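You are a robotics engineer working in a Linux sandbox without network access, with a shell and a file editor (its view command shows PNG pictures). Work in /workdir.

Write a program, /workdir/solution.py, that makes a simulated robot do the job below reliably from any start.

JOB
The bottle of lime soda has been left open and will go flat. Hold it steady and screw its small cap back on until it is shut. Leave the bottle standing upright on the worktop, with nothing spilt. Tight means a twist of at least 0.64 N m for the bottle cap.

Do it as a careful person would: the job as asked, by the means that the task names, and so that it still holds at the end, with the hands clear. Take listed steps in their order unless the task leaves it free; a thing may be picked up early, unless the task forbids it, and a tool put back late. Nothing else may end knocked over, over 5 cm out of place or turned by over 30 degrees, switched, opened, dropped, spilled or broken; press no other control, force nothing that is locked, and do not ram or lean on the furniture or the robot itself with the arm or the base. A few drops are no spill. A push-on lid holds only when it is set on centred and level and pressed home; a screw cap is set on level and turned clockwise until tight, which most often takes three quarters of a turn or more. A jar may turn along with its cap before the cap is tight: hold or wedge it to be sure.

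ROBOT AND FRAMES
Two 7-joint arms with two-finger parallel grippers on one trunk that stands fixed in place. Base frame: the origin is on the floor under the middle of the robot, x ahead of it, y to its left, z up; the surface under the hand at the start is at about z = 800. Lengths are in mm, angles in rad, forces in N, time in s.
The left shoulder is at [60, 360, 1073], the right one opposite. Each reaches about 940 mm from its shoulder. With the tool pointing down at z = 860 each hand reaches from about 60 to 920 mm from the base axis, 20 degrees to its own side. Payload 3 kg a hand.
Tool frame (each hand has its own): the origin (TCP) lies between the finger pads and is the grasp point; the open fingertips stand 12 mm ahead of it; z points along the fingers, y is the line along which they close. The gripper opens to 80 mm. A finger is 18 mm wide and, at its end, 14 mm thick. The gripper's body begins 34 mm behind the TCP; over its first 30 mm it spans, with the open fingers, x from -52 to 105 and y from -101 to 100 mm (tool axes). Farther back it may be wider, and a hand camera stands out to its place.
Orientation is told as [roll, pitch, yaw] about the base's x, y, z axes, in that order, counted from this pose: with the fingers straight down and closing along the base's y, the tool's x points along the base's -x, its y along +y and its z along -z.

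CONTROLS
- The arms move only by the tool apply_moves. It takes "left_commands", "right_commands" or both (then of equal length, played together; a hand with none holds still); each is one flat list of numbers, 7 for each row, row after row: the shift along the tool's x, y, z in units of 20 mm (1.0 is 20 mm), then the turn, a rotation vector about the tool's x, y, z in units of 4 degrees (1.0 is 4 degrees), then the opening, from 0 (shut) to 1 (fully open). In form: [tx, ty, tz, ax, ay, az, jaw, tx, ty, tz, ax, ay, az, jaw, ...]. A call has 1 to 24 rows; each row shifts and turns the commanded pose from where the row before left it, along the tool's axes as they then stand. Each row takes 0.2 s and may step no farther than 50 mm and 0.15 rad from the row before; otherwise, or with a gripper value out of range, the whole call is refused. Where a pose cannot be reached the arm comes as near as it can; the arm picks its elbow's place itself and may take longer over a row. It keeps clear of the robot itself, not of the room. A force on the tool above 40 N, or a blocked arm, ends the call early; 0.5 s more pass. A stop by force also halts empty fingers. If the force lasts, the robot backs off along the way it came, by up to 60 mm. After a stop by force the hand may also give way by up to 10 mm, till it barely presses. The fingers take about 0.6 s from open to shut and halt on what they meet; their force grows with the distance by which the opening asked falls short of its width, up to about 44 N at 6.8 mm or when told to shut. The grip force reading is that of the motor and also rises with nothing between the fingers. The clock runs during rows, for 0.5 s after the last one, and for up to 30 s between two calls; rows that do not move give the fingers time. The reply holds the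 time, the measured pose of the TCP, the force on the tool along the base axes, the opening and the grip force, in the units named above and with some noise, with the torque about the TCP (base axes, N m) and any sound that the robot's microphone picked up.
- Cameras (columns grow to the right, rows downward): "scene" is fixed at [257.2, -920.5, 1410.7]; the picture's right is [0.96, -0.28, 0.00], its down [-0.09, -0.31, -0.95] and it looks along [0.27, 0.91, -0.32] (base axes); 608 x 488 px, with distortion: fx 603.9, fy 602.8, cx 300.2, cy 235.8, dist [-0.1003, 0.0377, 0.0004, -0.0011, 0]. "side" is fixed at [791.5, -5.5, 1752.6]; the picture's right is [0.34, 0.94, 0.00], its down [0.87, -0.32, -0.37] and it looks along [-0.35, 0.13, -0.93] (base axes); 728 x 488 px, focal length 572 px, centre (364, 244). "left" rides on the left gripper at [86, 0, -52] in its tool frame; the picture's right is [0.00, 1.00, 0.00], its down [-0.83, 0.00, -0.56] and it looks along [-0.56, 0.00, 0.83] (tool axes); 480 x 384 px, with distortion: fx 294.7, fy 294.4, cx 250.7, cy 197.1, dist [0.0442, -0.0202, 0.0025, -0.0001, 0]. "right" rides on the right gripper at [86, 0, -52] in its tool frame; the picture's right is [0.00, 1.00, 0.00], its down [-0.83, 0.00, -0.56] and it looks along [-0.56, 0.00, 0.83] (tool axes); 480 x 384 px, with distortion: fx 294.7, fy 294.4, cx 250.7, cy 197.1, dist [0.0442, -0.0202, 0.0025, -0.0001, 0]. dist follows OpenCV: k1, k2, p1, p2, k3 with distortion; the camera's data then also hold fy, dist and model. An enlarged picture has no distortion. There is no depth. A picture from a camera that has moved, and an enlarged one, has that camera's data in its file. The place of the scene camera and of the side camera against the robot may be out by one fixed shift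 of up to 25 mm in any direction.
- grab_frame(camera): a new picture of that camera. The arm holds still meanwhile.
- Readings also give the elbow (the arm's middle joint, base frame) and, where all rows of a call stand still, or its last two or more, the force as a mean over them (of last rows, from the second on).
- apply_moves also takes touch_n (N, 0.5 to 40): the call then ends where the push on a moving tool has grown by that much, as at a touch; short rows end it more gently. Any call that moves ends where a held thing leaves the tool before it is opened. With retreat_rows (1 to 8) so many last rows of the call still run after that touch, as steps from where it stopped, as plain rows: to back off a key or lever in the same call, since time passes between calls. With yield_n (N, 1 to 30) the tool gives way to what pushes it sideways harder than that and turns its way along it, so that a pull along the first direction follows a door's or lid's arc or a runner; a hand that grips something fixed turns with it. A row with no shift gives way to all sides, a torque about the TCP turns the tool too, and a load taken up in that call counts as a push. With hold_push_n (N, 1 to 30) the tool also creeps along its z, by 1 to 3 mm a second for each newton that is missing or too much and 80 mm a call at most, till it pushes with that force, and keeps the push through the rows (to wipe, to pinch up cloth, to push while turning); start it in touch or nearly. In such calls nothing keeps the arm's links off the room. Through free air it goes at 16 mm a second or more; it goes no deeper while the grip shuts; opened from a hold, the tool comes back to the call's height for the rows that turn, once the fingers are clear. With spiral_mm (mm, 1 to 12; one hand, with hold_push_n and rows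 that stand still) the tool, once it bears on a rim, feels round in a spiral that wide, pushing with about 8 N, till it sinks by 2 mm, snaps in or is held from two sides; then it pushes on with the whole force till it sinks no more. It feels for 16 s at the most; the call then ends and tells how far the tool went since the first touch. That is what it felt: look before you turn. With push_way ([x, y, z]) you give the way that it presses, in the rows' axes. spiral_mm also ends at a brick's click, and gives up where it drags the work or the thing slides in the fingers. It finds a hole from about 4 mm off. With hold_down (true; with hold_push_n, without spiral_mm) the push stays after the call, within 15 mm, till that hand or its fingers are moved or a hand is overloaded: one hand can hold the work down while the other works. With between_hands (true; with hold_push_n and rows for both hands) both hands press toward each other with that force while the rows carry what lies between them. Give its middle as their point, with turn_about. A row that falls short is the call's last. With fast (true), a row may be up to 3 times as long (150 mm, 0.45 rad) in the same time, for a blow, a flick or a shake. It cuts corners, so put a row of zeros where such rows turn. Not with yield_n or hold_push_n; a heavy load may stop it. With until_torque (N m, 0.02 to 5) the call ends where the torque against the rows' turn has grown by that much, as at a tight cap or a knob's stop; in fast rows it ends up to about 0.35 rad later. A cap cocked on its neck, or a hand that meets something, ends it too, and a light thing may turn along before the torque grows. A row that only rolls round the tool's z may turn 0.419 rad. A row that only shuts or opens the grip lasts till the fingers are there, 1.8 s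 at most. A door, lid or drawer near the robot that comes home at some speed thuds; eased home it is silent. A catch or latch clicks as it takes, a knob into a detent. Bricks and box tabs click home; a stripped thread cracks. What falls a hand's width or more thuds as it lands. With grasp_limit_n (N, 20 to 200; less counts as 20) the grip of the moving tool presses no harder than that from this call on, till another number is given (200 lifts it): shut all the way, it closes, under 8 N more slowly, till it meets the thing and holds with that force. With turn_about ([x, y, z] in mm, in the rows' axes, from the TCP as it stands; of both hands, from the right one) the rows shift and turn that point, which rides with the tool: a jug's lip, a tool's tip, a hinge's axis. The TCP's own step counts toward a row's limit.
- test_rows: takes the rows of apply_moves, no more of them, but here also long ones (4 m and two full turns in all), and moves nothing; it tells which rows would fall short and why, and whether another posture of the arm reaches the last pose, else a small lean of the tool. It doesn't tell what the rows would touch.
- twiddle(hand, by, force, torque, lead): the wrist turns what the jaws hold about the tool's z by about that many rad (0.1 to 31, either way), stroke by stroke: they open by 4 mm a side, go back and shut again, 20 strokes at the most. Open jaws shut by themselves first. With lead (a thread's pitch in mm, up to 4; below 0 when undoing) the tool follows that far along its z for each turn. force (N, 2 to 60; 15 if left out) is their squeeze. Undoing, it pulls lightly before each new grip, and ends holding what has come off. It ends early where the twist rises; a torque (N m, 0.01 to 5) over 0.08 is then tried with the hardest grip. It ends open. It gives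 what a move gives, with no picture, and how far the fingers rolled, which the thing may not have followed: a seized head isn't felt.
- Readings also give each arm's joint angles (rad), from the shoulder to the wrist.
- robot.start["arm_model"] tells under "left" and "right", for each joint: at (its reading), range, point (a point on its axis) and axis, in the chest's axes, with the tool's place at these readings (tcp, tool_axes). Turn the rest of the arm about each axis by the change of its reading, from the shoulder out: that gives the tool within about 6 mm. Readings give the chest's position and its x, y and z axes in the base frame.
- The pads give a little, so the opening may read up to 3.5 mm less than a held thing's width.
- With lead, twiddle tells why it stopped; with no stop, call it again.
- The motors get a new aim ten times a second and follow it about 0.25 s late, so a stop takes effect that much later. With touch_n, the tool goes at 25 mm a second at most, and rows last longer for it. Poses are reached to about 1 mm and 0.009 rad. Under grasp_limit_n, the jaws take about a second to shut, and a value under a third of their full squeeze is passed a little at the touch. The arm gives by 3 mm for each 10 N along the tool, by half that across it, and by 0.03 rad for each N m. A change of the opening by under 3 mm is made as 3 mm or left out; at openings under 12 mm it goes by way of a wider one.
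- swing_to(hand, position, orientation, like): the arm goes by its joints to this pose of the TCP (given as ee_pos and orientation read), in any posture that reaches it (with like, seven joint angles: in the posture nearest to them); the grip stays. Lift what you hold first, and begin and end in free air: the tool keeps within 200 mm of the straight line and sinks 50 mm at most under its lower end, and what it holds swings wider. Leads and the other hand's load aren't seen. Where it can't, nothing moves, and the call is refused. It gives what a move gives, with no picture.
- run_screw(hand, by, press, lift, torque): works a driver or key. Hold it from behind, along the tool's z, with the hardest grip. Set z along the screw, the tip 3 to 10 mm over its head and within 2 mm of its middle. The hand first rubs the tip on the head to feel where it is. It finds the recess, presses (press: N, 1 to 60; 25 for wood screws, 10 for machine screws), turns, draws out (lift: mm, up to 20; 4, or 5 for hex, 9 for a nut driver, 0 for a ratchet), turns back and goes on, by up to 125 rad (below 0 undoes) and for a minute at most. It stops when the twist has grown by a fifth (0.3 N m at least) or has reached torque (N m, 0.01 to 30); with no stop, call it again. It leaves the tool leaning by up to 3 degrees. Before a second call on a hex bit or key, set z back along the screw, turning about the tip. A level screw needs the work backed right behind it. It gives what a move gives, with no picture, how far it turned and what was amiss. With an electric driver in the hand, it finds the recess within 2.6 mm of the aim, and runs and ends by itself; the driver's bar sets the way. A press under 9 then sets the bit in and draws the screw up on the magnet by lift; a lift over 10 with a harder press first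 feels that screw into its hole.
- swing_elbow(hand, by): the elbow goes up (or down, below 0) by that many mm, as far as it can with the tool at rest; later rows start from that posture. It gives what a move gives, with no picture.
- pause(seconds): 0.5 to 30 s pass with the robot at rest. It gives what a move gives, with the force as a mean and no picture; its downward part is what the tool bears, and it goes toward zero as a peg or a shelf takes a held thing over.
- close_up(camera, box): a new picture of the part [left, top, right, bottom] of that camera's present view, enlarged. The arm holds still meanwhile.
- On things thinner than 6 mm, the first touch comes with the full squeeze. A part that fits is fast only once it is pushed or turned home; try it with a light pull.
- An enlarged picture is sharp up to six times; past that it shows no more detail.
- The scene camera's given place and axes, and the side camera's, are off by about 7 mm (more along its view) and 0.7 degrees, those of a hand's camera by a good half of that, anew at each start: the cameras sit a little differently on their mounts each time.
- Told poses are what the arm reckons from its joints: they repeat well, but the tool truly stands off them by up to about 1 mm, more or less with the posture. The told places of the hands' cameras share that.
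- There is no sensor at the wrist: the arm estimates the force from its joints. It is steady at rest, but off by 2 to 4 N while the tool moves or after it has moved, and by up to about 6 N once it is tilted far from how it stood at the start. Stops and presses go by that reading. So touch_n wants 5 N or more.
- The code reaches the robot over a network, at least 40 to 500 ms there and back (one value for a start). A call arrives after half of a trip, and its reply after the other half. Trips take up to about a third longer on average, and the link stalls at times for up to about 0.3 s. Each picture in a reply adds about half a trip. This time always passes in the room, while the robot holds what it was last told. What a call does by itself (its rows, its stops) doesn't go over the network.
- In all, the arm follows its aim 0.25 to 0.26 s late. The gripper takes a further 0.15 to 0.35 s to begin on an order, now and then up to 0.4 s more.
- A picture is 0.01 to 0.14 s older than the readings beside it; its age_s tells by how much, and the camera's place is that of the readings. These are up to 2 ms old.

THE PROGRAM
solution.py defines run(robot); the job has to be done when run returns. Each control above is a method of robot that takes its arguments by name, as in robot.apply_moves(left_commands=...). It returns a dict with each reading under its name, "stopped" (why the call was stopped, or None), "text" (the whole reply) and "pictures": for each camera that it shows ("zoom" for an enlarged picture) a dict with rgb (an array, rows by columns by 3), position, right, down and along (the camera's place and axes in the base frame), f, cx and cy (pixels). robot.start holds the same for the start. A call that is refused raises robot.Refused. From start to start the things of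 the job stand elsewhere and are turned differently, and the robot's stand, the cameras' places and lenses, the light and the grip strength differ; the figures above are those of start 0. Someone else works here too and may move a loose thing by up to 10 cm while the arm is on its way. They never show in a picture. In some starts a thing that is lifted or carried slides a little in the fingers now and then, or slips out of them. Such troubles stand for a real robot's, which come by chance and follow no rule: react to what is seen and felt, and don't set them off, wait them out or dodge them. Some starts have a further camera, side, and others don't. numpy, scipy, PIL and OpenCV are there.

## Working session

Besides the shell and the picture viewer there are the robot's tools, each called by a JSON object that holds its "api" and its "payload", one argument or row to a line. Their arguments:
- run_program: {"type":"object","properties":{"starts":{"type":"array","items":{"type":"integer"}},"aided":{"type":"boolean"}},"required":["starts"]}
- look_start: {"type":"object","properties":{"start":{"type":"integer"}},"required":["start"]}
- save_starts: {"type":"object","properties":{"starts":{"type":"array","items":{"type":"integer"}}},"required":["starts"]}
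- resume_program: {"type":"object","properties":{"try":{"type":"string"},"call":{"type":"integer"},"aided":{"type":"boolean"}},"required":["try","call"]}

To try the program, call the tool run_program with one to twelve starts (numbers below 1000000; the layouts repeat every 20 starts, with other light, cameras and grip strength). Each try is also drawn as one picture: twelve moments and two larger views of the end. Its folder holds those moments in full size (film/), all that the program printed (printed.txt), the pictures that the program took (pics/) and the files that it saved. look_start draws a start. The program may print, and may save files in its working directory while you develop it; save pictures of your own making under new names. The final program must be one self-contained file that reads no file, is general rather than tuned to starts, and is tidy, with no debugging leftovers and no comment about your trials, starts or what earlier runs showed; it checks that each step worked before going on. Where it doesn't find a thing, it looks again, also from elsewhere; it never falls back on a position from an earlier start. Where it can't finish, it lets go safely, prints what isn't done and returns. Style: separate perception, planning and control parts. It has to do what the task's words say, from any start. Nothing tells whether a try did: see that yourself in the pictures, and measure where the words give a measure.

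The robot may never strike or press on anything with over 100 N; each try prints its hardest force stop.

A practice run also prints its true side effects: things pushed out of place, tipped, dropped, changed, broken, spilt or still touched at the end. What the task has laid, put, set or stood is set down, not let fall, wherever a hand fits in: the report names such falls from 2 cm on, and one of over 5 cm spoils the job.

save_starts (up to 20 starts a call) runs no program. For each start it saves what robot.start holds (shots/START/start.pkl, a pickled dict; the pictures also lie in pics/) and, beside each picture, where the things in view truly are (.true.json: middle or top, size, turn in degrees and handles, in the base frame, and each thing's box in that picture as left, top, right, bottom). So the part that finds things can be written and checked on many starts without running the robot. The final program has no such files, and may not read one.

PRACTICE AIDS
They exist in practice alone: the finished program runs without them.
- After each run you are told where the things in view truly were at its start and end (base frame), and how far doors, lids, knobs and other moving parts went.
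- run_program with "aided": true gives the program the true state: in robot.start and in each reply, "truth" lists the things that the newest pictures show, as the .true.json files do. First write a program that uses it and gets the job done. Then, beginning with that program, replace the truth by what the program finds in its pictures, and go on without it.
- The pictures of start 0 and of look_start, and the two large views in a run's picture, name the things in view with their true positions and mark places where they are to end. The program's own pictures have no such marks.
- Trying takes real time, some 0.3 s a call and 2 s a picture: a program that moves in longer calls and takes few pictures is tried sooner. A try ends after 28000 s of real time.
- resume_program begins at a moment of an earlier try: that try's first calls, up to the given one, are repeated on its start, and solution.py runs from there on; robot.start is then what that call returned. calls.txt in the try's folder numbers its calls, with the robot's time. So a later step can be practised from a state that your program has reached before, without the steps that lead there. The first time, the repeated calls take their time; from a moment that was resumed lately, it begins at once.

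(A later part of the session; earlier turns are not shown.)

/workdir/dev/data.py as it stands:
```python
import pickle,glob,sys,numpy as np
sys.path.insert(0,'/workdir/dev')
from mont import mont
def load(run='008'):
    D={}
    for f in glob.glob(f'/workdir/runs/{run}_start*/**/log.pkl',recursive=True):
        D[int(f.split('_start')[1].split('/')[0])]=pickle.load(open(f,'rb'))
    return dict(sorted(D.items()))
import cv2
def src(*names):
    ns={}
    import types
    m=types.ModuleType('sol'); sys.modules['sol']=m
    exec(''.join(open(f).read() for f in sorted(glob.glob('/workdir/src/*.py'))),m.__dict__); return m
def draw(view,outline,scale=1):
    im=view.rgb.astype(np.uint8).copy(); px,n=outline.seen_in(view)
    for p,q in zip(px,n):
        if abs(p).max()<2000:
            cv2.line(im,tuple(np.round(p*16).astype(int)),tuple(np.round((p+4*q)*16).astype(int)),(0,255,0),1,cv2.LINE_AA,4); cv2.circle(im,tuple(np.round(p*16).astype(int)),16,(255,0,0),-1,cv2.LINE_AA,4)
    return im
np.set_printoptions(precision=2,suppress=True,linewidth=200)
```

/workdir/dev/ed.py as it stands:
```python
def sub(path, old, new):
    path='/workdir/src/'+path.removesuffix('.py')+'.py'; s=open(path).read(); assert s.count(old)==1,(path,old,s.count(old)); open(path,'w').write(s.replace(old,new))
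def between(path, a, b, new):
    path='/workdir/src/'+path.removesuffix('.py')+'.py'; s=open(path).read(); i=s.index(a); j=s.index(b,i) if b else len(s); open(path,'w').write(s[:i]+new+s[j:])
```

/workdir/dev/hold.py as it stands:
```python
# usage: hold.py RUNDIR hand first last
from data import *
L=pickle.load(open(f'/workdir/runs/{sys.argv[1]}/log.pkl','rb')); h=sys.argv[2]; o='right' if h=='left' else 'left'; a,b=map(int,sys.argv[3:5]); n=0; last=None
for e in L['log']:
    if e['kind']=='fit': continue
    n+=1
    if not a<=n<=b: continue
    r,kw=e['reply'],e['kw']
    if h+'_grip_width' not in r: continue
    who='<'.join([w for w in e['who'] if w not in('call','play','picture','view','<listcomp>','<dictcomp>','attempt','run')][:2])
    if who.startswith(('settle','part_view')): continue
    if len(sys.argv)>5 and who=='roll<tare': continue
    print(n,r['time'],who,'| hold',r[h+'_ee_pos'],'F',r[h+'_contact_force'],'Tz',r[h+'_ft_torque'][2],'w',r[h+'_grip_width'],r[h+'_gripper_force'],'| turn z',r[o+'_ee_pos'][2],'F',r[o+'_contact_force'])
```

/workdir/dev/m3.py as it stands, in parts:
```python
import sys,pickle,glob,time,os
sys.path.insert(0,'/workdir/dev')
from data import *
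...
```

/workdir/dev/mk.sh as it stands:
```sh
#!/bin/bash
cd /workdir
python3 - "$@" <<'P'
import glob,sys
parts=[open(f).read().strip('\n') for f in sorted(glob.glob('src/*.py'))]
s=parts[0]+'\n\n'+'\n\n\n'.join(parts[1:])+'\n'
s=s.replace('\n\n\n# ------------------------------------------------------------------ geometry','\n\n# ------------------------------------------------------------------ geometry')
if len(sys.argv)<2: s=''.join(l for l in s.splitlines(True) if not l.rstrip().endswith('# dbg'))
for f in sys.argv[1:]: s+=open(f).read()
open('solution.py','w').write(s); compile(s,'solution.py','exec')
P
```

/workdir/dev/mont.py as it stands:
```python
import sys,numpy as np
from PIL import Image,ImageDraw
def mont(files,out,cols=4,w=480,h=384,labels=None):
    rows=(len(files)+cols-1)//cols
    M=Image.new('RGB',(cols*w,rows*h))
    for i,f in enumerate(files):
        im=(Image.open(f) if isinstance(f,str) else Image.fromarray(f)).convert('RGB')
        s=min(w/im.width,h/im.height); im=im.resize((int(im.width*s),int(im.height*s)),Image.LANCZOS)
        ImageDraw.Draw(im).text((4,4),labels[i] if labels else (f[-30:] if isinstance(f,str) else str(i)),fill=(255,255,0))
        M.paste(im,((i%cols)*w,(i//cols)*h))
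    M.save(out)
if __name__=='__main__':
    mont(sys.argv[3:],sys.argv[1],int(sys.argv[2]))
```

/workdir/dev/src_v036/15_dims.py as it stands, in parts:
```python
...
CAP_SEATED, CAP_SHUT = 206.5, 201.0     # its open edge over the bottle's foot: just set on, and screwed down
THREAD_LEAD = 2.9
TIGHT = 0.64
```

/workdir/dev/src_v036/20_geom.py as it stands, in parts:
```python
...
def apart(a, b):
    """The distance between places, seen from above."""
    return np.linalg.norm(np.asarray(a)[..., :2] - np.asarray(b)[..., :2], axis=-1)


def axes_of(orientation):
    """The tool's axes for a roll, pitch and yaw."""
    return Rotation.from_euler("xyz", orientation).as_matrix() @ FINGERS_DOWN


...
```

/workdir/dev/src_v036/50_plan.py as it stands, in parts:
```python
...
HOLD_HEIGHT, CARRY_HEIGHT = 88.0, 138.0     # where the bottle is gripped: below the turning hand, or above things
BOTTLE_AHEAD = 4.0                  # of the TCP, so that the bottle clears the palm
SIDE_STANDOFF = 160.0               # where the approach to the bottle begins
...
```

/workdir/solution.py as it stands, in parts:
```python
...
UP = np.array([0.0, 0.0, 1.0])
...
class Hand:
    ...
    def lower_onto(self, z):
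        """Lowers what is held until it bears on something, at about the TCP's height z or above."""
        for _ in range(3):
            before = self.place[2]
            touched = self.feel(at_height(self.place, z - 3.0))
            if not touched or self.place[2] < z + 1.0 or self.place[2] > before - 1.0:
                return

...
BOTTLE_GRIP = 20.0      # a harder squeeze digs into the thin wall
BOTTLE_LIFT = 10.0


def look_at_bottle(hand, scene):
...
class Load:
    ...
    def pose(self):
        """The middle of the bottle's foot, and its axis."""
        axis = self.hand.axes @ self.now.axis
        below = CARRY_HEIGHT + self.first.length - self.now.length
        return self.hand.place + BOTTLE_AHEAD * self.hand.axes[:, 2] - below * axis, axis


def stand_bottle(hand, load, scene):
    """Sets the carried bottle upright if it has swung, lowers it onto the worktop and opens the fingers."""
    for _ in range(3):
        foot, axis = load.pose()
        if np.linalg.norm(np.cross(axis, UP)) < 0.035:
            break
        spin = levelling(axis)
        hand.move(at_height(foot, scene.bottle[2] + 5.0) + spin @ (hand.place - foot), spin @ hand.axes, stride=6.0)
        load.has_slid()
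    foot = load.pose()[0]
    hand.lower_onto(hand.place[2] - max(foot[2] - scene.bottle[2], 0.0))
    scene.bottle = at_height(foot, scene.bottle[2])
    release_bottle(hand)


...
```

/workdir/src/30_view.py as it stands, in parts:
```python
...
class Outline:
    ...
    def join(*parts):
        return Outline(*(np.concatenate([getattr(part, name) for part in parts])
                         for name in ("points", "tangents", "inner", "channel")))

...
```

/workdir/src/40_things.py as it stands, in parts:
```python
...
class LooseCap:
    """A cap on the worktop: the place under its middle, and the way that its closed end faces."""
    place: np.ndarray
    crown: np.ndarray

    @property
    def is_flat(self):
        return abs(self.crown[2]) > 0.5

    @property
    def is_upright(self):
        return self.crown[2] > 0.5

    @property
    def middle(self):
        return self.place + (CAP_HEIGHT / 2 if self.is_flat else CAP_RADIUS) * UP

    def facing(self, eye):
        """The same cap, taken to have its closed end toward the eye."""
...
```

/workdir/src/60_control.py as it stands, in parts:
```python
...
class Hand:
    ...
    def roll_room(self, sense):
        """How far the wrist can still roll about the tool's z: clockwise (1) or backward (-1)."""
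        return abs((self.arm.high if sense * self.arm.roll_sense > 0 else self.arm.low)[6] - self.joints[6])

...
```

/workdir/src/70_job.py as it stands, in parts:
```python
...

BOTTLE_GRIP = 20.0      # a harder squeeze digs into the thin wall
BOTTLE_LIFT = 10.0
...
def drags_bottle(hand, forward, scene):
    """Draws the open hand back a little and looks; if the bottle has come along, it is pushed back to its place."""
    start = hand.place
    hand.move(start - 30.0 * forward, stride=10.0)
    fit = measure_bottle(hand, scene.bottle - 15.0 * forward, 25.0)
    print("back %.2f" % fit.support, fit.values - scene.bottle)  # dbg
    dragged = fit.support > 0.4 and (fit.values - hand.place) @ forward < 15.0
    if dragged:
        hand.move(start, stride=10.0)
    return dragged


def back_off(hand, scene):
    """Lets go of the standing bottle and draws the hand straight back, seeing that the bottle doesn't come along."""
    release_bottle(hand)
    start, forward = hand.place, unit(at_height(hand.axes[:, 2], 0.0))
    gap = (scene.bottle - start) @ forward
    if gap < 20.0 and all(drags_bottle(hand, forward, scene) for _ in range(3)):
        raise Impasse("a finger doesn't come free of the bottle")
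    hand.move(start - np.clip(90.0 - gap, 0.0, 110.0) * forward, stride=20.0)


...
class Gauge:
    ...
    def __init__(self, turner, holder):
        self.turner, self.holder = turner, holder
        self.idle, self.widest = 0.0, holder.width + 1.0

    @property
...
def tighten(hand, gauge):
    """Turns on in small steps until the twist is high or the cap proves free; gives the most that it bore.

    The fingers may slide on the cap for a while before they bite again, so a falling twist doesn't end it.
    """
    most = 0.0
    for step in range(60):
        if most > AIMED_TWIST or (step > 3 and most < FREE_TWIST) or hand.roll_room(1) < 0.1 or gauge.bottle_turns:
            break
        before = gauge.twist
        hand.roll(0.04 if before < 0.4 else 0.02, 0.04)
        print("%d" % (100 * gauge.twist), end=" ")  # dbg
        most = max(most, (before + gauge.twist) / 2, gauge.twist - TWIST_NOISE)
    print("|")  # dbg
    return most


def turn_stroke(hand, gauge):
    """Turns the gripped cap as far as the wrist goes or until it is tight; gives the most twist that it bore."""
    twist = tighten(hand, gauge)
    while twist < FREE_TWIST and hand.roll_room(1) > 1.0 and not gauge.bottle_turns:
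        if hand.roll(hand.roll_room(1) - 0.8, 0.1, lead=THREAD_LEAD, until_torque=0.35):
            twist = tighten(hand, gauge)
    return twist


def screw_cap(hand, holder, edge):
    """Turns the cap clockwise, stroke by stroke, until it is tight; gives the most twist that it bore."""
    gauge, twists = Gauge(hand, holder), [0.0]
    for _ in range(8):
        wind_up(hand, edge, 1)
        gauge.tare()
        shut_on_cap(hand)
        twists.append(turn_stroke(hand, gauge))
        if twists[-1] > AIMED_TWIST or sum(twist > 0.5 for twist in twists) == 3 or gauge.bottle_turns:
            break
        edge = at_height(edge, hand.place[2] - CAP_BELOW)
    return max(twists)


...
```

```bash
cd /workdir; python3 dev/hold.py 061_start200048 left 1 32 | cut -c1-170; python3 dev/hold.py 060_start200048 left 1 26 | cut -c1-170
```

```text
2 194.4 grip<_run | hold [598.5, 179.3, 887.7] F [-2.6, -0.2, -0.2] Tz 0.04 w 57.9 21.7 | turn z 1019.0 F [2.3, -0.8, 2.1]
3 196.0 grip<_run | hold [598.5, 179.3, 887.7] F [-2.6, -0.3, -0.1] Tz 0.03 w 58.9 21.3 | turn z 1019.2 F [2.4, -0.9, 2.2]
4 201.8 grip<_run | hold [598.3, 179.3, 887.7] F [-2.4, 0.2, -0.6] Tz 0.01 w 61.1 0.1 | turn z 1019.1 F [2.3, -0.8, 2.1]
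5 202.9 grip<_run | hold [598.3, 179.4, 887.7] F [-2.0, -0.1, 0.2] Tz 0.02 w 61.1 0.1 | turn z 1019.1 F [2.4, -0.9, 1.8]
7 204.6 move<take | hold [595.8, 183.2, 887.6] F [-2.0, -1.2, -0.7] Tz 0.07 w 61.4 0.1 | turn z 1019.1 F [2.4, -1.0, 2.1]
8 205.9 grip<take | hold [595.8, 183.2, 887.6] F [-2.4, -0.4, -0.1] Tz 0.05 w 61.4 18.9 | turn z 1019.1 F [2.2, -0.9, 2.0]
9 206.9 grip<take | hold [595.8, 183.2, 887.6] F [-2.1, 0.1, -0.3] Tz 0.02 w 61.4 20.1 | turn z 1019.1 F [2.4, -0.9, 2.2]
10 208.9 grip<shut_on_cap | hold [596.3, 182.1, 888.0] F [-1.4, -0.6, -0.1] Tz 0.0 w 61.8 19.4 | turn z 1019.3 F [-0.7, 2.4, 1.1]
11 210.0 grip<shut_on_cap | hold [596.3, 182.1, 888.0] F [-1.4, -0.6, 0.1] Tz 0.0 w 61.8 20.3 | turn z 1019.4 F [-0.8, 2.4, 1.1]
12 212.4 roll<finish | hold [596.1, 182.2, 887.9] F [-1.6, -1.4, -0.6] Tz 0.04 w 61.8 21.0 | turn z 1019.1 F [-1.3, -0.1, 4.7]
13 215.7 roll<finish | hold [596.1, 182.0, 887.9] F [-1.3, -2.5, -0.7] Tz -0.15 w 62.1 22.0 | turn z 1018.9 F [-2.2, 0.5, 5.1]
14 218.2 roll<finish | hold [596.1, 182.3, 887.8] F [-1.8, -1.9, -1.4] Tz -0.1 w 62.1 21.1 | turn z 1018.6 F [-2.0, 1.2, 4.3]
15 220.7 roll<finish | hold [596.1, 182.3, 887.9] F [-0.3, -3.3, -1.0] Tz 0.01 w 62.1 21.8 | turn z 1018.4 F [-1.2, -0.6, 5.9]
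16 223.2 roll<finish | hold [596.1, 182.2, 887.9] F [-1.4, -3.5, 0.4] Tz -0.02 w 62.1 21.8 | turn z 1018.3 F [-1.1, 2.2, 4.0]
17 226.0 roll<finish | hold [596.2, 182.5, 887.8] F [-0.8, -3.2, 0.5] Tz 0.04 w 62.1 22.2 | turn z 1018.0 F [-5.2, 2.4, 4.2]
18 228.5 roll<finish | hold [596.2, 182.5, 887.8] F [-1.3, -2.7, 0.3] Tz 0.09 w 62.1 22.1 | turn z 1017.8 F [-4.0, 2.9, 4.6]
19 231.0 roll<finish | hold [596.4, 182.5, 887.9] F [-1.3, -2.5, 0.3] Tz -0.08 w 62.1 22.3 | turn z 1017.6 F [-3.9, -0.6, 7.3]
20 234.2 roll<finish | hold [596.2, 182.8, 887.7] F [-1.0, -2.5, 0.9] Tz 0.16 w 62.1 22.1 | turn z 1017.5 F [-3.9, 0.3, 5.6]
21 236.7 roll<finish | hold [596.3, 182.6, 887.8] F [0.3, -2.6, 0.4] Tz 0.13 w 62.1 21.8 | turn z 1017.3 F [-3.1, 1.0, 5.5]
22 239.3 roll<finish | hold [596.3, 182.6, 887.8] F [1.2, -2.2, 0.2] Tz 0.0 w 62.1 22.1 | turn z 1017.0 F [-4.3, 1.7, 4.4]
23 241.8 roll<finish | hold [596.5, 182.7, 887.8] F [1.4, -1.9, -0.8] Tz -0.24 w 62.1 21.9 | turn z 1016.7 F [-2.7, 2.1, 5.0]
24 243.7 roll<finish | hold [596.8, 183.2, 887.9] F [-1.2, 0.1, -0.1] Tz -0.09 w 62.1 22.6 | turn z 1016.7 F [-1.3, -2.0, 0.7]
25 245.2 grip<finish | hold [596.5, 183.1, 887.8] F [-2.2, 0.4, -0.1] Tz -0.03 w 62.1 22.5 | turn z 1016.7 F [-0.6, -1.5, 0.3]
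26 246.2 grip<finish | hold [596.5, 183.1, 887.8] F [-2.3, 0.4, -0.1] Tz -0.04 w 62.1 22.6 | turn z 1016.7 F [-0.6, -1.6, 0.0]
27 247.7 grip<finish | hold [596.6, 183.1, 887.8] F [-1.1, 0.3, -0.2] Tz -0.01 w 80.0 0.0 | turn z 1016.7 F [-0.6, -1.7, 0.1]
28 248.8 grip<finish | hold [596.5, 183.1, 887.8] F [-1.2, 0.2, -0.1] Tz 0.02 w 80.0 0.1 | turn z 1016.7 F [-0.5, -1.7, 0.1]
30 250.6 move<take | hold [597.5, 196.6, 887.5] F [-2.7, -1.2, 0.3] Tz 0.1 w 80.0 0.0 | turn z 1017.0 F [-0.7, -1.5, 0.1]
31 253.0 grip<take | hold [597.3, 196.1, 887.7] F [-2.9, -1.3, 0.5] Tz 0.03 w 56.6 21.6 | turn z 1016.7 F [-0.5, -1.6, 0.2]
32 254.1 grip<take | hold [597.3, 196.1, 887.8] F [-2.7, -0.9, 0.6] Tz 0.05 w 56.6 21.3 | turn z 1016.7 F [-0.5, -1.6, 0.2]
2 194.4 grip<_run | hold [598.3, 179.4, 887.9] F [-2.6, 0.1, -0.2] Tz -0.04 w 57.0 17.3 | turn z 1019.1 F [2.3, -0.8, 2.1]
3 195.5 grip<_run | hold [598.3, 179.4, 887.9] F [-2.4, 0.2, -0.1] Tz -0.04 w 57.0 17.6 | turn z 1019.3 F [2.5, -0.8, 2.1]
4 196.9 grip<_run | hold [598.4, 179.4, 887.9] F [-1.9, 0.0, -0.1] Tz -0.03 w 80.0 0.0 | turn z 1019.3 F [2.4, -0.8, 2.0]
5 198.1 grip<_run | hold [598.3, 179.4, 887.9] F [-1.8, 0.0, -0.1] Tz -0.05 w 80.0 0.1 | turn z 1019.3 F [2.4, -0.9, 1.8]
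7 199.7 move<take | hold [595.8, 183.5, 888.0] F [-2.5, -1.4, -0.7] Tz 0.21 w 80.0 0.1 | turn z 1019.3 F [2.4, -1.0, 2.1]
8 201.9 grip<take | hold [595.6, 183.2, 888.1] F [-2.6, -1.6, -0.2] Tz 0.16 w 57.6 14.9 | turn z 1019.3 F [2.4, -0.9, 2.1]
9 203.0 grip<take | hold [595.6, 183.2, 888.1] F [-1.9, -1.8, -0.2] Tz 0.17 w 57.3 16.8 | turn z 1019.3 F [2.2, -0.8, 2.0]
10 205.0 grip<shut_on_cap | hold [595.6, 183.2, 888.1] F [-2.1, -1.2, -0.7] Tz 0.18 w 57.3 16.7 | turn z 1019.2 F [2.7, -0.4, 4.3]
11 206.2 grip<shut_on_cap | hold [595.6, 183.2, 888.1] F [-2.2, -1.1, -0.6] Tz 0.2 w 57.3 16.8 | turn z 1019.2 F [3.0, -0.2, 4.4]
12 208.6 roll<finish | hold [595.6, 183.2, 888.1] F [-2.1, -0.7, -0.3] Tz 0.13 w 57.3 17.5 | turn z 1019.0 F [-0.7, -2.8, 5.5]
13 211.2 roll<finish | hold [595.6, 183.2, 888.1] F [-2.1, -1.9, 0.0] Tz 0.08 w 57.3 16.5 | turn z 1018.8 F [1.4, -2.3, 5.5]
14 213.6 roll<finish | hold [595.6, 183.3, 888.1] F [-1.5, -3.0, -0.3] Tz 0.03 w 57.3 17.4 | turn z 1018.6 F [0.2, -2.3, 5.5]
15 216.1 roll<finish | hold [595.6, 183.3, 888.1] F [-1.5, -1.8, -0.5] Tz 0.02 w 57.3 17.3 | turn z 1018.4 F [2.0, -0.8, 3.9]
16 219.0 roll<finish | hold [595.6, 183.4, 888.1] F [-0.3, -1.0, -0.2] Tz -0.11 w 57.3 17.3 | turn z 1018.2 F [-0.8, -2.1, 4.1]
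17 221.4 roll<finish | hold [595.7, 183.4, 888.1] F [0.2, -0.8, 0.2] Tz -0.01 w 57.3 16.5 | turn z 1018.0 F [-0.5, -3.7, 4.6]
18 223.9 roll<finish | hold [595.7, 183.5, 888.1] F [0.2, -0.4, -0.1] Tz 0.04 w 57.3 17.0 | turn z 1017.7 F [-2.6, -3.2, 4.1]
19 227.2 roll<finish | hold [595.7, 183.4, 888.1] F [0.0, -0.5, -0.2] Tz -0.01 w 57.3 16.8 | turn z 1017.5 F [-0.5, -3.1, 4.3]
20 230.1 roll<finish | hold [595.8, 183.4, 888.1] F [-0.3, 0.6, -0.1] Tz -0.07 w 57.3 17.1 | turn z 1017.3 F [-2.9, -2.5, 6.2]
21 232.5 roll<finish | hold [595.8, 183.2, 888.1] F [-1.1, 0.4, 0.0] Tz -0.05 w 57.3 17.3 | turn z 1017.2 F [-2.1, -1.2, 4.3]
22 234.9 roll<finish | hold [595.8, 183.2, 888.1] F [-1.1, 0.3, -0.1] Tz -0.07 w 57.3 16.8 | turn z 1017.0 F [-0.8, -0.4, 3.8]
23 237.5 roll<finish | hold [595.7, 183.3, 888.1] F [-0.8, 0.7, -0.3] Tz -0.33 w 57.3 17.1 | turn z 1016.7 F [-0.6, -2.5, 4.2]
24 239.2 roll<finish | hold [595.8, 183.3, 888.1] F [-1.6, 0.3, -0.4] Tz -0.17 w 57.3 17.3 | turn z 1016.5 F [-0.8, -2.2, 0.8]
25 240.8 grip<finish | hold [595.8, 183.3, 888.1] F [-2.6, 0.0, -0.5] Tz -0.1 w 57.3 17.1 | turn z 1016.5 F [-0.6, -2.5, 0.4]
26 242.0 grip<finish | hold [595.8, 183.4, 888.1] F [-3.0, 0.6, -0.1] Tz -0.07 w 57.3 17.1 | turn z 1016.5 F [-0.5, -2.5, 0.2]
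```

```bash
cd /workdir/dev; cat > /tmp/p.py <<'E'
import sys; sys.path.insert(0,'/workdir/dev')
from ed import *
sub('15_dims','THREAD_LEAD = 2.9','THREAD_LEAD = 3.3')
sub('50_plan','BOTTLE_AHEAD = 4.0                  # of the TCP, so that the bottle clears the palm',
              'BOTTLE_AHEAD = 8.5                  # of the TCP; deeper in the hand, the thin wall may jam on the fingers')
sub('70_job','BOTTLE_GRIP = 20.0 ','BOTTLE_GRIP = 26.0 ')
sub('70_job','''    dragged = fit.support > 0.4 and (fit.values - hand.place) @ forward < 15.0
''','''    dragged = (fit.values - hand.place) @ forward < BOTTLE_AHEAD + 12.0
''')
sub('70_job','if gap < 20.0 and all(','if gap < BOTTLE_AHEAD + 15.0 and all(')
sub('70_job','''        self.idle, self.widest = 0.0, holder.width + 1.0
''','''        self.idle = 0.0
''')
sub('70_job','''    @property
    def bottle_turns(self):
        """A bottle that turns along prises the holding fingers apart."""
        return self.holder.width > self.widest

''','')
sub('70_job',' or hand.roll_room(1) < 0.1 or gauge.bottle_turns:',' or hand.roll_room(1) < 0.1:')
sub('70_job',' > 1.0 and not gauge.bottle_turns:',' > 1.0:')
sub('70_job',' == 3 or gauge.bottle_turns:',' == 3:')
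E
python3 /tmp/p.py; cd ..; grep -n "bottle_turns\|widest" src/*; dev/mk.sh dev/tail.py
```

```text
(no output)
```

{"api": "run_program", "payload": {
  "starts": [200048,6518,9807,52,53,2106],
  "aided": true
}}

```text
start 200048: the program ran to its end; ended at 275 s after 186 calls; force stops 0; side effects: none; picture: runs/062_start200048/film.png
truly, at the start (base frame, mm): bottle of lime soda middle [601.0, 177.0, 907.0], turned 29.0 degrees; bottle cap middle [730.0, -80.0, 808.0], turned 0.0 degrees; coaster middle [880.0, -80.0, 803.0], turned 10.0 degrees
truly, at the end (base frame, mm): bottle of lime soda middle [599.0, 179.0, 907.0], turned 25.0 degrees; bottle cap middle [599.0, 179.0, 1010.0], turned 124.0 degrees
truly, parts that move: kitchen scale tare button slides from 0 (shut) to 2 (open) mm: -0 at the start, -0 to -0 on the way, -0 at the end; kettle switch turns from 0 (shut) to 14 (open) degrees: 0 at the start, 0 to 0 on the way, 0 at the end; top drawer slides from 0 (shut) to 360 (open) mm: 0 at the start, 0 to 0 on the way, 0 at the end; middle drawer slides from 0 (shut) to 360 (open) mm: 0 at the start, 0 to 0 on the way, 0 at the end
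neck 0.89 0.95 0.46
cap 1.00 hollow 0.98 cos 0.72
plan [599.03 176.99] [728.69 -80.76] (51, 1) None
facets [56.6, 57.9, 57.6] 1 56.3
seat [  0.39   0.09 206.49] [-0.4   0.08 15.51 -0.  ]
8 0 1 -2 |
-7 0 -5 -3 |
1 -1 -2 -2 |
20 47 50 63 60 65 70 76 72 78 90 |
twist 0.85 56.3
capped [601.88 176.89 200.44] 0.87
The cap is down its thread and bore a twist of 0.85 N m.
back 0.91 [-1.64 -0.26  0.65]
Done: the cap is tight and the bottle stands upright.

start 6518: the program ran to its end; ended at 335 s after 312 calls; force stops 0; side effects: none; picture: runs/062_start6518/film.png
truly, at the start (base frame, mm): bottle of lime soda middle [773.0, -219.0, 907.0], turned -159.0 degrees; glass mug middle [866.0, 166.0, 847.0], turned 118.0 degrees; bottle cap middle [730.0, -130.0, 808.0], turned 0.0 degrees
truly, at the end (base frame, mm): bottle of lime soda middle [649.0, 19.0, 907.0], turned -136.0 degrees; bottle cap middle [649.0, 19.0, 1010.0], turned 143.0 degrees
truly, parts that move: top drawer slides from 0 (shut) to 360 (open) mm: 0 at the start, 0 to 0 on the way, 0 at the end; kettle switch turns from 0 (shut) to 14 (open) degrees: 0 at the start, 0 to 0 on the way, 0 at the end; electric kettle lid turns from 0 (shut) to 82 (open) degrees: -0 at the start, -0 to -0 on the way, -0 at the end; kitchen scale tare button slides from 0 (shut) to 2 (open) mm: -0 at the start, -0 to -0 on the way, -0 at the end; middle drawer slides from 0 (shut) to 360 (open) mm: 0 at the start, 0 to 0 on the way, 0 at the end
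neck 0.89 1.00 0.72
cap 1.00 hollow 0.99 cos 0.86
plan [ 768.03 -218.19] [ 726.96 -129.22] None (154, -1, array([650.,  20.]))
load [ 0.88 -0.02 -1.3 ] 0.76
load [-9.77 -1.67 -2.71] 0.68
load [-9.72 -1.9  -2.97] 0.67
back 0.49 [-3.28 -0.24  1.75]
load [-3.44 -0.03 -0.52] 0.76
back 0.53 [-1.9  -2.14  0.79]
load [ 0.73  0.41 -1.34] 0.82
load [ 0.75  0.42 -1.39] 0.79
load [ 0.74  0.38 -1.28] 0.84
load [ 0.76  0.4  -1.38] 0.83
load [ 0.72  0.39 -1.26] 0.86
load [ 0.76  0.46 -1.42] 0.80
load [ 0.77  0.42 -1.38] 0.80
load [ 0.75  0.36 -1.3 ] 0.82
back 0.61 [-1.1  -4.27  1.63]
facets [57.1, 58.4, 58.1] 1 56.8
seat [  0.55   0.14 206.57] [-0.88  0.07 15.03 -0.01]
3 6 7 7 |
0 -2 1 2 |
1 10 14 29 |
3 51 67 71 65 63 61 69 64 74 78 74 74 86 |
twist 0.82 56.8
capped [650.01  19.75 200.51] 0.89
The cap is down its thread and bore a twist of 0.82 N m.
back 0.88 [-1.28 -1.31  0.44]
Done: the cap is tight and the bottle stands upright.

start 9807: the program ran to its end; ended at 276 s after 216 calls; force stops 0; side effects: none; picture: runs/062_start9807/film.png
truly, at the start (base frame, mm): bottle of lime soda middle [639.0, 160.0, 907.0], turned -74.0 degrees; bottle cap middle [730.0, -130.0, 808.0], turned 0.0 degrees
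truly, at the end (base frame, mm): bottle of lime soda middle [629.0, 100.0, 907.0], turned -82.0 degrees; bottle cap middle [629.0, 100.0, 1010.0], turned 120.0 degrees
truly, parts that move: kitchen scale tare button slides from 0 (shut) to 2 (open) mm: -0 at the start, -0 to -0 on the way, -0 at the end; kettle switch turns from 0 (shut) to 14 (open) degrees: 0 at the start, 0 to 0 on the way, 0 at the end; electric kettle lid turns from 0 (shut) to 82 (open) degrees: -0 at the start, -0 to -0 on the way, -0 at the end; top drawer slides from 0 (shut) to 360 (open) mm: 0 at the start, 0 to 0 on the way, 0 at the end; middle drawer slides from 0 (shut) to 360 (open) mm: 0 at the start, 0 to 0 on the way, 0 at the end
neck 0.88 1.00 0.56
cap 1.00 hollow 0.98 cos 0.73
plan [636.72 160.18] [ 727.8  -128.79] None (71, 1, array([630., 100.]))
back 0.80 [-0.23  1.77  0.86]
facets [56.8, 58.3, 58.3] 0 56.5
seat [ -0.05  -0.15 206.34] [-1.2   0.05 14.67 -0.  ]
-2 0 0 6 |
2 0 3 0 |
-9 -7 -7 7 |
48 69 71 72 64 64 51 60 66 71 69 75 76 76 78 85 |
twist 0.82 56.3
capped [630.   100.41 200.27] 0.91
The cap is down its thread and bore a twist of 0.82 N m.
back 0.95 [-0.75 -0.96  0.3 ]
Done: the cap is tight and the bottle stands upright.

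start 52: the program ran to its end; ended at 371 s after 288 calls; force stops 0; side effects: none; picture: runs/062_start52/film.png
truly, at the start (base frame, mm): bottle of lime soda middle [761.0, 122.0, 907.0], turned -121.0 degrees; bottle cap middle [730.0, -30.0, 808.0], turned 0.0 degrees; glass mug middle [866.0, 266.0, 847.0], turned 118.0 degrees
truly, at the end (base frame, mm): bottle of lime soda middle [629.0, 121.0, 907.0], turned -140.0 degrees; bottle cap middle [629.0, 121.0, 1010.0], turned 137.0 degrees
truly, parts that move: kitchen scale tare button slides from 0 (shut) to 2 (open) mm: -0 at the start, -0 to -0 on the way, -0 at the end; kettle switch turns from 0 (shut) to 14 (open) degrees: 0 at the start, 0 to 0 on the way, 0 at the end; top drawer slides from 0 (shut) to 360 (open) mm: 0 at the start, 0 to 0 on the way, 0 at the end; middle drawer slides from 0 (shut) to 360 (open) mm: 0 at the start, 0 to 0 on the way, 0 at the end
neck 0.91 1.00 0.66
cap 1.00 hollow 0.98 cos 0.78
plan [759.06 122.38] [730.64 -30.57] None (101, 1, array([630., 120.]))
load [-11.82   0.2   -1.04] 0.83
back 0.60 [-5.21  3.16  1.72]
load [-12.35   2.12  -5.07] 0.87
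load [-12.34   2.09  -5.22] 0.91
back 0.50 [-8.84  7.22  1.08]
load [-5.33  0.83 -0.5 ] 0.74
back 0.64 [-2.56  0.32  1.56]
back 0.70 [-1.64  2.    1.56]
facets [57.3, 59.2, 58.9] 1 57.3
seat [ -0.17   0.6  206.36] [-0.12  0.05 15.54 -0.01]
-4 -5 -3 -3 |
-6 -4 -1 -3 |
2 -1 -4 -2 |
8 54 59 64 56 54 61 63 77 77 83 |
twist 0.80 57.3
capped [630.   120.5  200.43] 0.94
The cap is down its thread and bore a twist of 0.80 N m.
back 0.89 [-0.94  0.82  0.66]
Done: the cap is tight and the bottle stands upright.

start 53: the program ran to its end; ended at 262 s after 222 calls; force stops 0; side effects: none; picture: runs/062_start53/film.png
truly, at the start (base frame, mm): bottle of lime soda middle [722.0, 54.0, 907.0], turned -151.0 degrees
truly, at the end (base frame, mm): bottle of lime soda middle [689.0, 63.0, 907.0], turned -162.0 degrees; bottle cap middle [689.0, 63.0, 1010.0], turned 118.0 degrees; glass mug middle [866.0, 166.0, 847.0], turned 118.0 degrees
truly, parts that move: kitchen scale tare button slides from 0 (shut) to 2 (open) mm: -0 at the start, -0 to -0 on the way, -0 at the end; kettle switch turns from 0 (shut) to 14 (open) degrees: 0 at the start, 0 to 0 on the way, 0 at the end; electric kettle lid turns from 0 (shut) to 82 (open) degrees: -0 at the start, -0 to -0 on the way, -0 at the end; top drawer slides from 0 (shut) to 360 (open) mm: 0 at the start, 0 to 0 on the way, 0 at the end; middle drawer slides from 0 (shut) to 360 (open) mm: 0 at the start, 0 to 0 on the way, 0 at the end
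neck 0.95 0.55 0.26
neck 0.76 0.97 0.53
cap 1.00 hollow 0.98 cos 0.73
plan [718.64  55.72] [ 726.66 -127.  ] None (68, 1, array([690.,  60.]))
load [ 0.58 -1.09 -1.2 ] 0.74
back 0.66 [-2.23  2.83  1.79]
facets [56.6, 58.5, 58.5] -0 57.0
seat [  0.56   0.05 206.21] [-1.89  0.01 15.09 -0.  ]
0 3 -1 -2 |
-3 -2 0 4 |
7 -1 2 3 |
35 63 63 60 70 64 68 72 73 76 95 |
twist 0.90 57.0
capped [689.99  63.09 200.41] 0.95
The cap is down its thread and bore a twist of 0.90 N m.
back 0.93 [-0.46 -0.93  0.63]
Done: the cap is tight and the bottle stands upright.

start 2106: the program ran to its end; ended at 427 s after 322 calls; force stops 0; side effects: none; picture: runs/062_start2106/film.png
truly, at the start (base frame, mm): bottle of lime soda middle [917.0, 135.0, 907.0], turned 179.0 degrees
truly, at the end (base frame, mm): bottle of lime soda middle [630.0, 120.0, 907.0], turned 131.0 degrees; bottle cap middle [630.0, 120.0, 1010.0], turned 143.0 degrees
truly, parts that move: kitchen scale tare button slides from 0 (shut) to 2 (open) mm: -0 at the start, -0 to -0 on the way, -0 at the end; kettle switch turns from 0 (shut) to 14 (open) degrees: 0 at the start, 0 to 0 on the way, 0 at the end; electric kettle lid turns from 0 (shut) to 82 (open) degrees: -0 at the start, -0 to -0 on the way, -0 at the end; dial turns from 0 (shut) to 355 (open) degrees: 0 at the start, 0 to 0 on the way, 0 at the end; top drawer slides from 0 (shut) to 360 (open) mm: 0 at the start, 0 to 0 on the way, 0 at the end; middle drawer slides from 0 (shut) to 360 (open) mm: 0 at the start, 0 to 0 on the way, 0 at the end
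neck 0.96 1.00 0.54
cap 1.00 hollow 0.97 cos 0.79
plan [912.08 136.43] [728.16 -28.48] None (205, 1, array([630., 120.]))
load [-9.51 -0.05 -0.27] 0.70
back 0.72 [-1.21  0.61  0.32]
load [-12.9    1.37   3.24] 0.62
load [-18.52   1.16   4.81] 0.63
Setback: the left hand was stopped in row 1 (left hand): the held thing left the tool; the commanded pose is now the measured one.
neck 0.96 1.00 0.52
cap 1.00 hollow 0.98 cos 0.79
plan [887.66 136.7 ] [727.89 -28.43] None (184, 1, array([630., 120.]))
load [ 0.58 -0.47 -1.2 ] 0.68
load [ 0.58  0.82 -1.18] 0.75
back 0.84 [-1.41  1.26  0.62]
facets [58.0, 58.0, 56.5] 10 56.2
seat [ -0.44   0.11 206.47] [-0.61 -0.02 15.53 -0.  ]
-3 2 -2 3 |
-4 2 -2 0 |
11 3 0 12 |
32 60 76 70 75 78 80 |
twist 0.79 56.2
capped [631.46 120.23 200.27] 0.87
The cap is down its thread and bore a twist of 0.79 N m.
back 0.94 [-1.06  0.34  0.02]
Done: the cap is tight and the bottle stands upright.
```

```bash
cd /workdir; cat > dev/w3.py <<'E'
from data import *
m=src()
for d in sys.argv[1:]:
    L=pickle.load(open(f'/workdir/runs/{d}/log.pkl','rb')); n=0; hand=None; last=None
    print('==',d)
    for e in L['log']:
        if e['kind']!='call': continue
        n+=1; r=e['reply']; kw=e['kw']
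        if not ('carry_bottle' in e['who'] or 'stand_back' in e['who']): continue
        hand=kw.get('hand') or ('left' if 'left_commands' in kw else 'right' if 'right_commands' in kw else hand)
        t=r.get('truth') or []; t=t['things'] if isinstance(t,dict) else t
        b=[x for x in t if 'bottle o' in x['name']]
        who='<'.join([w for w in e['who'] if w not in('call','play','part_view','close_up','view','settle')][:2])
        if r['stopped'] and 'as much' not in r['stopped']: print(n,who,r['stopped'][:80])
        if b and e['name']=='close_up':
            A=m.axes_of(r[hand+'_orientation']); rel=(np.array(b[0]['centre'])-r[hand+'_ee_pos'])@A
            key=(round(rel[0]/2),round(rel[2]/2),b[0]['tilt'],who)
            if key!=last and rel[2]<60: print(n,who,b[0]['centre'],'tilt',b[0]['tilt'],'yaw',b[0]['yaw'],'rel',np.round(rel,1),'w',r[hand+'_grip_width'])
            last=key
E
python3 dev/w3.py 062_start52 062_start2106 062_start6518
```

```text
== 062_start52Traceback (most recent call last):
  File "/workdir/dev/w3.py", line 16, in <module>
    A=m.axes_of(r[hand+'_orientation']); rel=(np.array(b[0]['centre'])-r[hand+'_ee_pos'])@A
                ~^^^^^^^^^^^^^^^^^^^^^
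KeyError: 'left_orientation'
```

```bash
cd /workdir; sed -i "s/n=0; hand=None; last=None/n=0; hand=None; last=None; R={}/; s/n+=1; r=e\['reply'\]; kw=e\['kw'\]/n+=1; R.update(e['reply']); r=dict(R,truth=e['reply'].get('truth'),stopped=e['reply'].get('stopped')); kw=e['kw']/" dev/w3.py; python3 dev/w3.py 062_start52 062_start2106 062_start6518
```

```text
== 062_start52
45 __init__<carry_bottle [761.0, 122.0, 907.0] tilt 0 yaw -121.0 rel [-31.5   0.7   8.4] w 58.2
49 has_slid<carry_bottle [760.0, 123.0, 907.0] tilt 0 yaw -119.0 rel [-42.8   1.    6.5] w 58.2
57 measure_bottle<drags_bottle [760.0, 123.0, 907.0] tilt 0 yaw -119.0 rel [-42.6   0.   37.2] w 80.0
61 measure_bottle<look_at_bottle [760.0, 123.0, 907.0] tilt 0 yaw -119.0 rel [-30.1   1.9  57.3] w 80.0
67 __init__<carry_bottle [760.0, 123.0, 907.0] tilt 0 yaw -119.0 rel [-30.9   0.9   8.4] w 58.2
70 has_slid<carry_bottle [760.0, 123.0, 916.0] tilt 0 yaw -119.0 rel [-31.1   1.2   7.8] w 58.2
73 has_slid<carry_bottle [737.0, 124.0, 909.0] tilt 4 yaw -118.0 rel [-41.   -1.    6.4] w 57.9
76 has_slid<stand_bottle [749.0, 120.0, 912.0] tilt 3 yaw -118.0 rel [-41.9  -1.1   6.6] w 57.9
84 measure_bottle<drags_bottle [745.0, 122.0, 907.0] tilt 0 yaw -118.0 rel [-40.1  -0.2  32.3] w 79.7
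88 measure_bottle<look_at_bottle [745.0, 122.0, 907.0] tilt 0 yaw -118.0 rel [-30.7   1.6  53.3] w 79.7
95 __init__<carry_bottle [744.0, 122.0, 907.0] tilt 0 yaw -118.0 rel [-31.1   1.2   8.1] w 57.3
98 has_slid<carry_bottle [744.0, 123.0, 916.0] tilt 0 yaw -118.0 rel [-31.5   0.4   8.3] w 57.3
101 has_slid<carry_bottle [715.0, 121.0, 917.0] tilt 0 yaw -123.0 rel [-31.    0.9   8.3] w 57.3
110 has_slid<carry_bottle [651.0, 119.0, 911.0] tilt 1 yaw -133.0 rel [-36.9   0.7   9.1] w 57.0
118 measure_bottle<drags_bottle [650.0, 120.0, 907.0] tilt 0 yaw -133.0 rel [-36.8   1.3  37.3] w 80.0
128 __init__<carry_bottle [650.0, 120.0, 907.0] tilt 0 yaw -134.0 rel [-31.6   0.8   9. ] w 57.6
131 has_slid<carry_bottle [650.0, 120.0, 916.0] tilt 0 yaw -134.0 rel [-31.8   0.8   9.1] w 57.6
143 measure_bottle<drags_bottle [630.0, 120.0, 907.0] tilt 0 yaw -138.0 rel [-31.5   0.1  38.2] w 80.0
== 062_start2106
44 __init__<carry_bottle [917.0, 135.0, 907.0] tilt 0 yaw 179.0 rel [-31.7   1.    8.4] w 58.0
47 has_slid<carry_bottle [917.0, 135.0, 907.0] tilt 0 yaw 178.0 rel [-41.4   0.7   8.2] w 57.6
55 measure_bottle<drags_bottle [917.0, 135.0, 907.0] tilt 0 yaw 178.0 rel [-41.1   0.9  38.3] w 79.6
65 __init__<carry_bottle [917.0, 135.0, 907.0] tilt 0 yaw 177.0 rel [-30.5   0.7   8.9] w 57.6
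68 has_slid<carry_bottle [917.0, 135.0, 917.0] tilt 0 yaw 177.0 rel [-30.7   0.8   9. ] w 57.6
71 has_slid<carry_bottle [894.0, 134.0, 908.0] tilt 1 yaw 172.0 rel [-42.7   0.1  10.3] w 57.2
74 has_slid<stand_bottle [889.0, 141.0, 910.0] tilt 5 yaw 172.0 rel [-43.1  -0.4  10.4] w 57.2
76 move<stand_bottle stopped in row 1 (left hand): the held thing left the tool; the commanded pose i
129 __init__<carry_bottle [893.0, 135.0, 907.0] tilt 0 yaw 171.0 rel [-30.8   0.5   9.5] w 58.0
133 has_slid<carry_bottle [892.0, 135.0, 917.0] tilt 0 yaw 171.0 rel [-30.5   0.8   8.9] w 58.0
136 has_slid<carry_bottle [866.0, 134.0, 917.0] tilt 0 yaw 169.0 rel [-31.1   0.7   9.8] w 58.0
139 has_slid<carry_bottle [845.0, 133.0, 917.0] tilt 0 yaw 167.0 rel [-31.3   1.1   8.7] w 58.0
142 has_slid<carry_bottle [822.0, 131.0, 917.0] tilt 0 yaw 164.0 rel [-30.4   0.4   9. ] w 58.0
145 has_slid<carry_bottle [802.0, 130.0, 917.0] tilt 0 yaw 162.0 rel [-30.6   1.3   9.1] w 58.0
148 has_slid<carry_bottle [780.0, 129.0, 918.0] tilt 0 yaw 160.0 rel [-30.5   0.4   8.9] w 58.0
151 has_slid<carry_bottle [759.0, 127.0, 917.0] tilt 0 yaw 157.0 rel [-31.    1.    9.4] w 58.0
160 has_slid<carry_bottle [695.0, 123.0, 917.0] tilt 0 yaw 151.0 rel [-31.3   0.    9.1] w 58.0
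166 has_slid<carry_bottle [651.0, 121.0, 917.0] tilt 0 yaw 146.0 rel [-30.8   0.2   9.5] w 58.0
169 has_slid<carry_bottle [630.0, 119.0, 917.0] tilt 0 yaw 143.0 rel [-31.3   0.7   9.1] w 58.0
177 measure_bottle<drags_bottle [630.0, 119.0, 907.0] tilt 0 yaw 143.0 rel [-31.5   0.4  38.7] w 79.9
== 062_start6518
49 __init__<carry_bottle [773.0, -219.0, 907.0] tilt 0 yaw -159.0 rel [-31.3   0.6   8.2] w 57.8
52 has_slid<carry_bottle [773.0, -219.0, 917.0] tilt 0 yaw -159.0 rel [-31.3   0.6   8.3] w 57.8
58 has_slid<carry_bottle [732.0, -212.0, 908.0] tilt 3 yaw -160.0 rel [-41.9   1.4  10.7] w 57.1
61 has_slid<stand_bottle [739.0, -212.0, 909.0] tilt 1 yaw -160.0 rel [-41.8   1.8  10.6] w 56.8
70 measure_bottle<drags_bottle [737.0, -212.0, 907.0] tilt 0 yaw -160.0 rel [-40.6   0.6  39.3] w 79.9
80 __init__<carry_bottle [737.0, -212.0, 907.0] tilt 0 yaw -160.0 rel [-31.3   0.4   8.3] w 56.8
83 has_slid<carry_bottle [736.0, -213.0, 916.0] tilt 0 yaw -160.0 rel [-31.4   0.4   7.5] w 56.8
98 has_slid<carry_bottle [649.0, -178.0, 917.0] tilt 0 yaw -150.0 rel [-31.    0.2   8.1] w 56.8
101 has_slid<carry_bottle [650.0, -156.0, 917.0] tilt 0 yaw -148.0 rel [-31.1   0.4   8.5] w 56.8
104 has_slid<carry_bottle [648.0, -134.0, 912.0] tilt 1 yaw -146.0 rel [-35.5   0.6   7. ] w 56.8
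113 measure_bottle<drags_bottle [648.0, -134.0, 907.0] tilt 0 yaw -146.0 rel [-35.5  -0.1  36.7] w 79.5
123 __init__<carry_bottle [648.0, -134.0, 907.0] tilt 0 yaw -146.0 rel [-31.1   0.1   7.9] w 56.8
126 has_slid<carry_bottle [648.0, -135.0, 917.0] tilt 0 yaw -146.0 rel [-30.6   0.2   6.9] w 56.8
129 has_slid<carry_bottle [649.0, -113.0, 917.0] tilt 0 yaw -144.0 rel [-31.1   0.5   7.3] w 56.8
135 has_slid<carry_bottle [650.0, -68.0, 917.0] tilt 0 yaw -140.0 rel [-30.9   0.3   7.8] w 56.8
138 has_slid<carry_bottle [649.0, -47.0, 917.0] tilt 0 yaw -138.0 rel [-31.1   0.6   7.1] w 56.8
141 has_slid<carry_bottle [649.0, -26.0, 917.0] tilt 0 yaw -136.0 rel [-31.4   0.4   7. ] w 56.8
144 has_slid<carry_bottle [650.0, -2.0, 916.0] tilt 0 yaw -134.0 rel [-31.4   0.3   7.5] w 56.8
147 has_slid<carry_bottle [650.0, 18.0, 917.0] tilt 0 yaw -132.0 rel [-31.2   0.5   6.6] w 56.8
155 measure_bottle<drags_bottle [650.0, 18.0, 907.0] tilt 0 yaw -132.0 rel [-30.8   0.7  36.9] w 79.9
```

```bash
cd /workdir/dev; cat > /tmp/p.py <<'E'
import sys; sys.path.insert(0,'/workdir/dev')
from ed import *
sub('70_job','''BOTTLE_LIFT = 10.0
''','''BOTTLE_LIFT = 10.0
SLIGHT_TILT = 0.1       # a bottle that is let go at this tilt rights itself
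''')
sub('70_job','''    for _ in range(3):
        foot, axis = load.pose()
        if np.linalg.norm(np.cross(axis, UP)) < 0.035:''','''    for _ in range(2):
        foot, axis = load.pose()
        if np.linalg.norm(np.cross(axis, UP)) < SLIGHT_TILT:''')
sub('70_job','Sets the carried bottle upright if it has swung,','Sets the carried bottle upright if it has swung far,')
E
python3 /tmp/p.py; cd ..; cat > dev/mkq.sh <<'E'
#!/bin/bash
cd /workdir; dev/mk.sh; cat dev/tail.py >> solution.py
E
chmod +x dev/mkq.sh; dev/mk.sh; cp solution.py dev/solution_v063.py; dev/mkq.sh; awk 'length>120' dev/solution_v063.py | wc -l
```

```text
0
```

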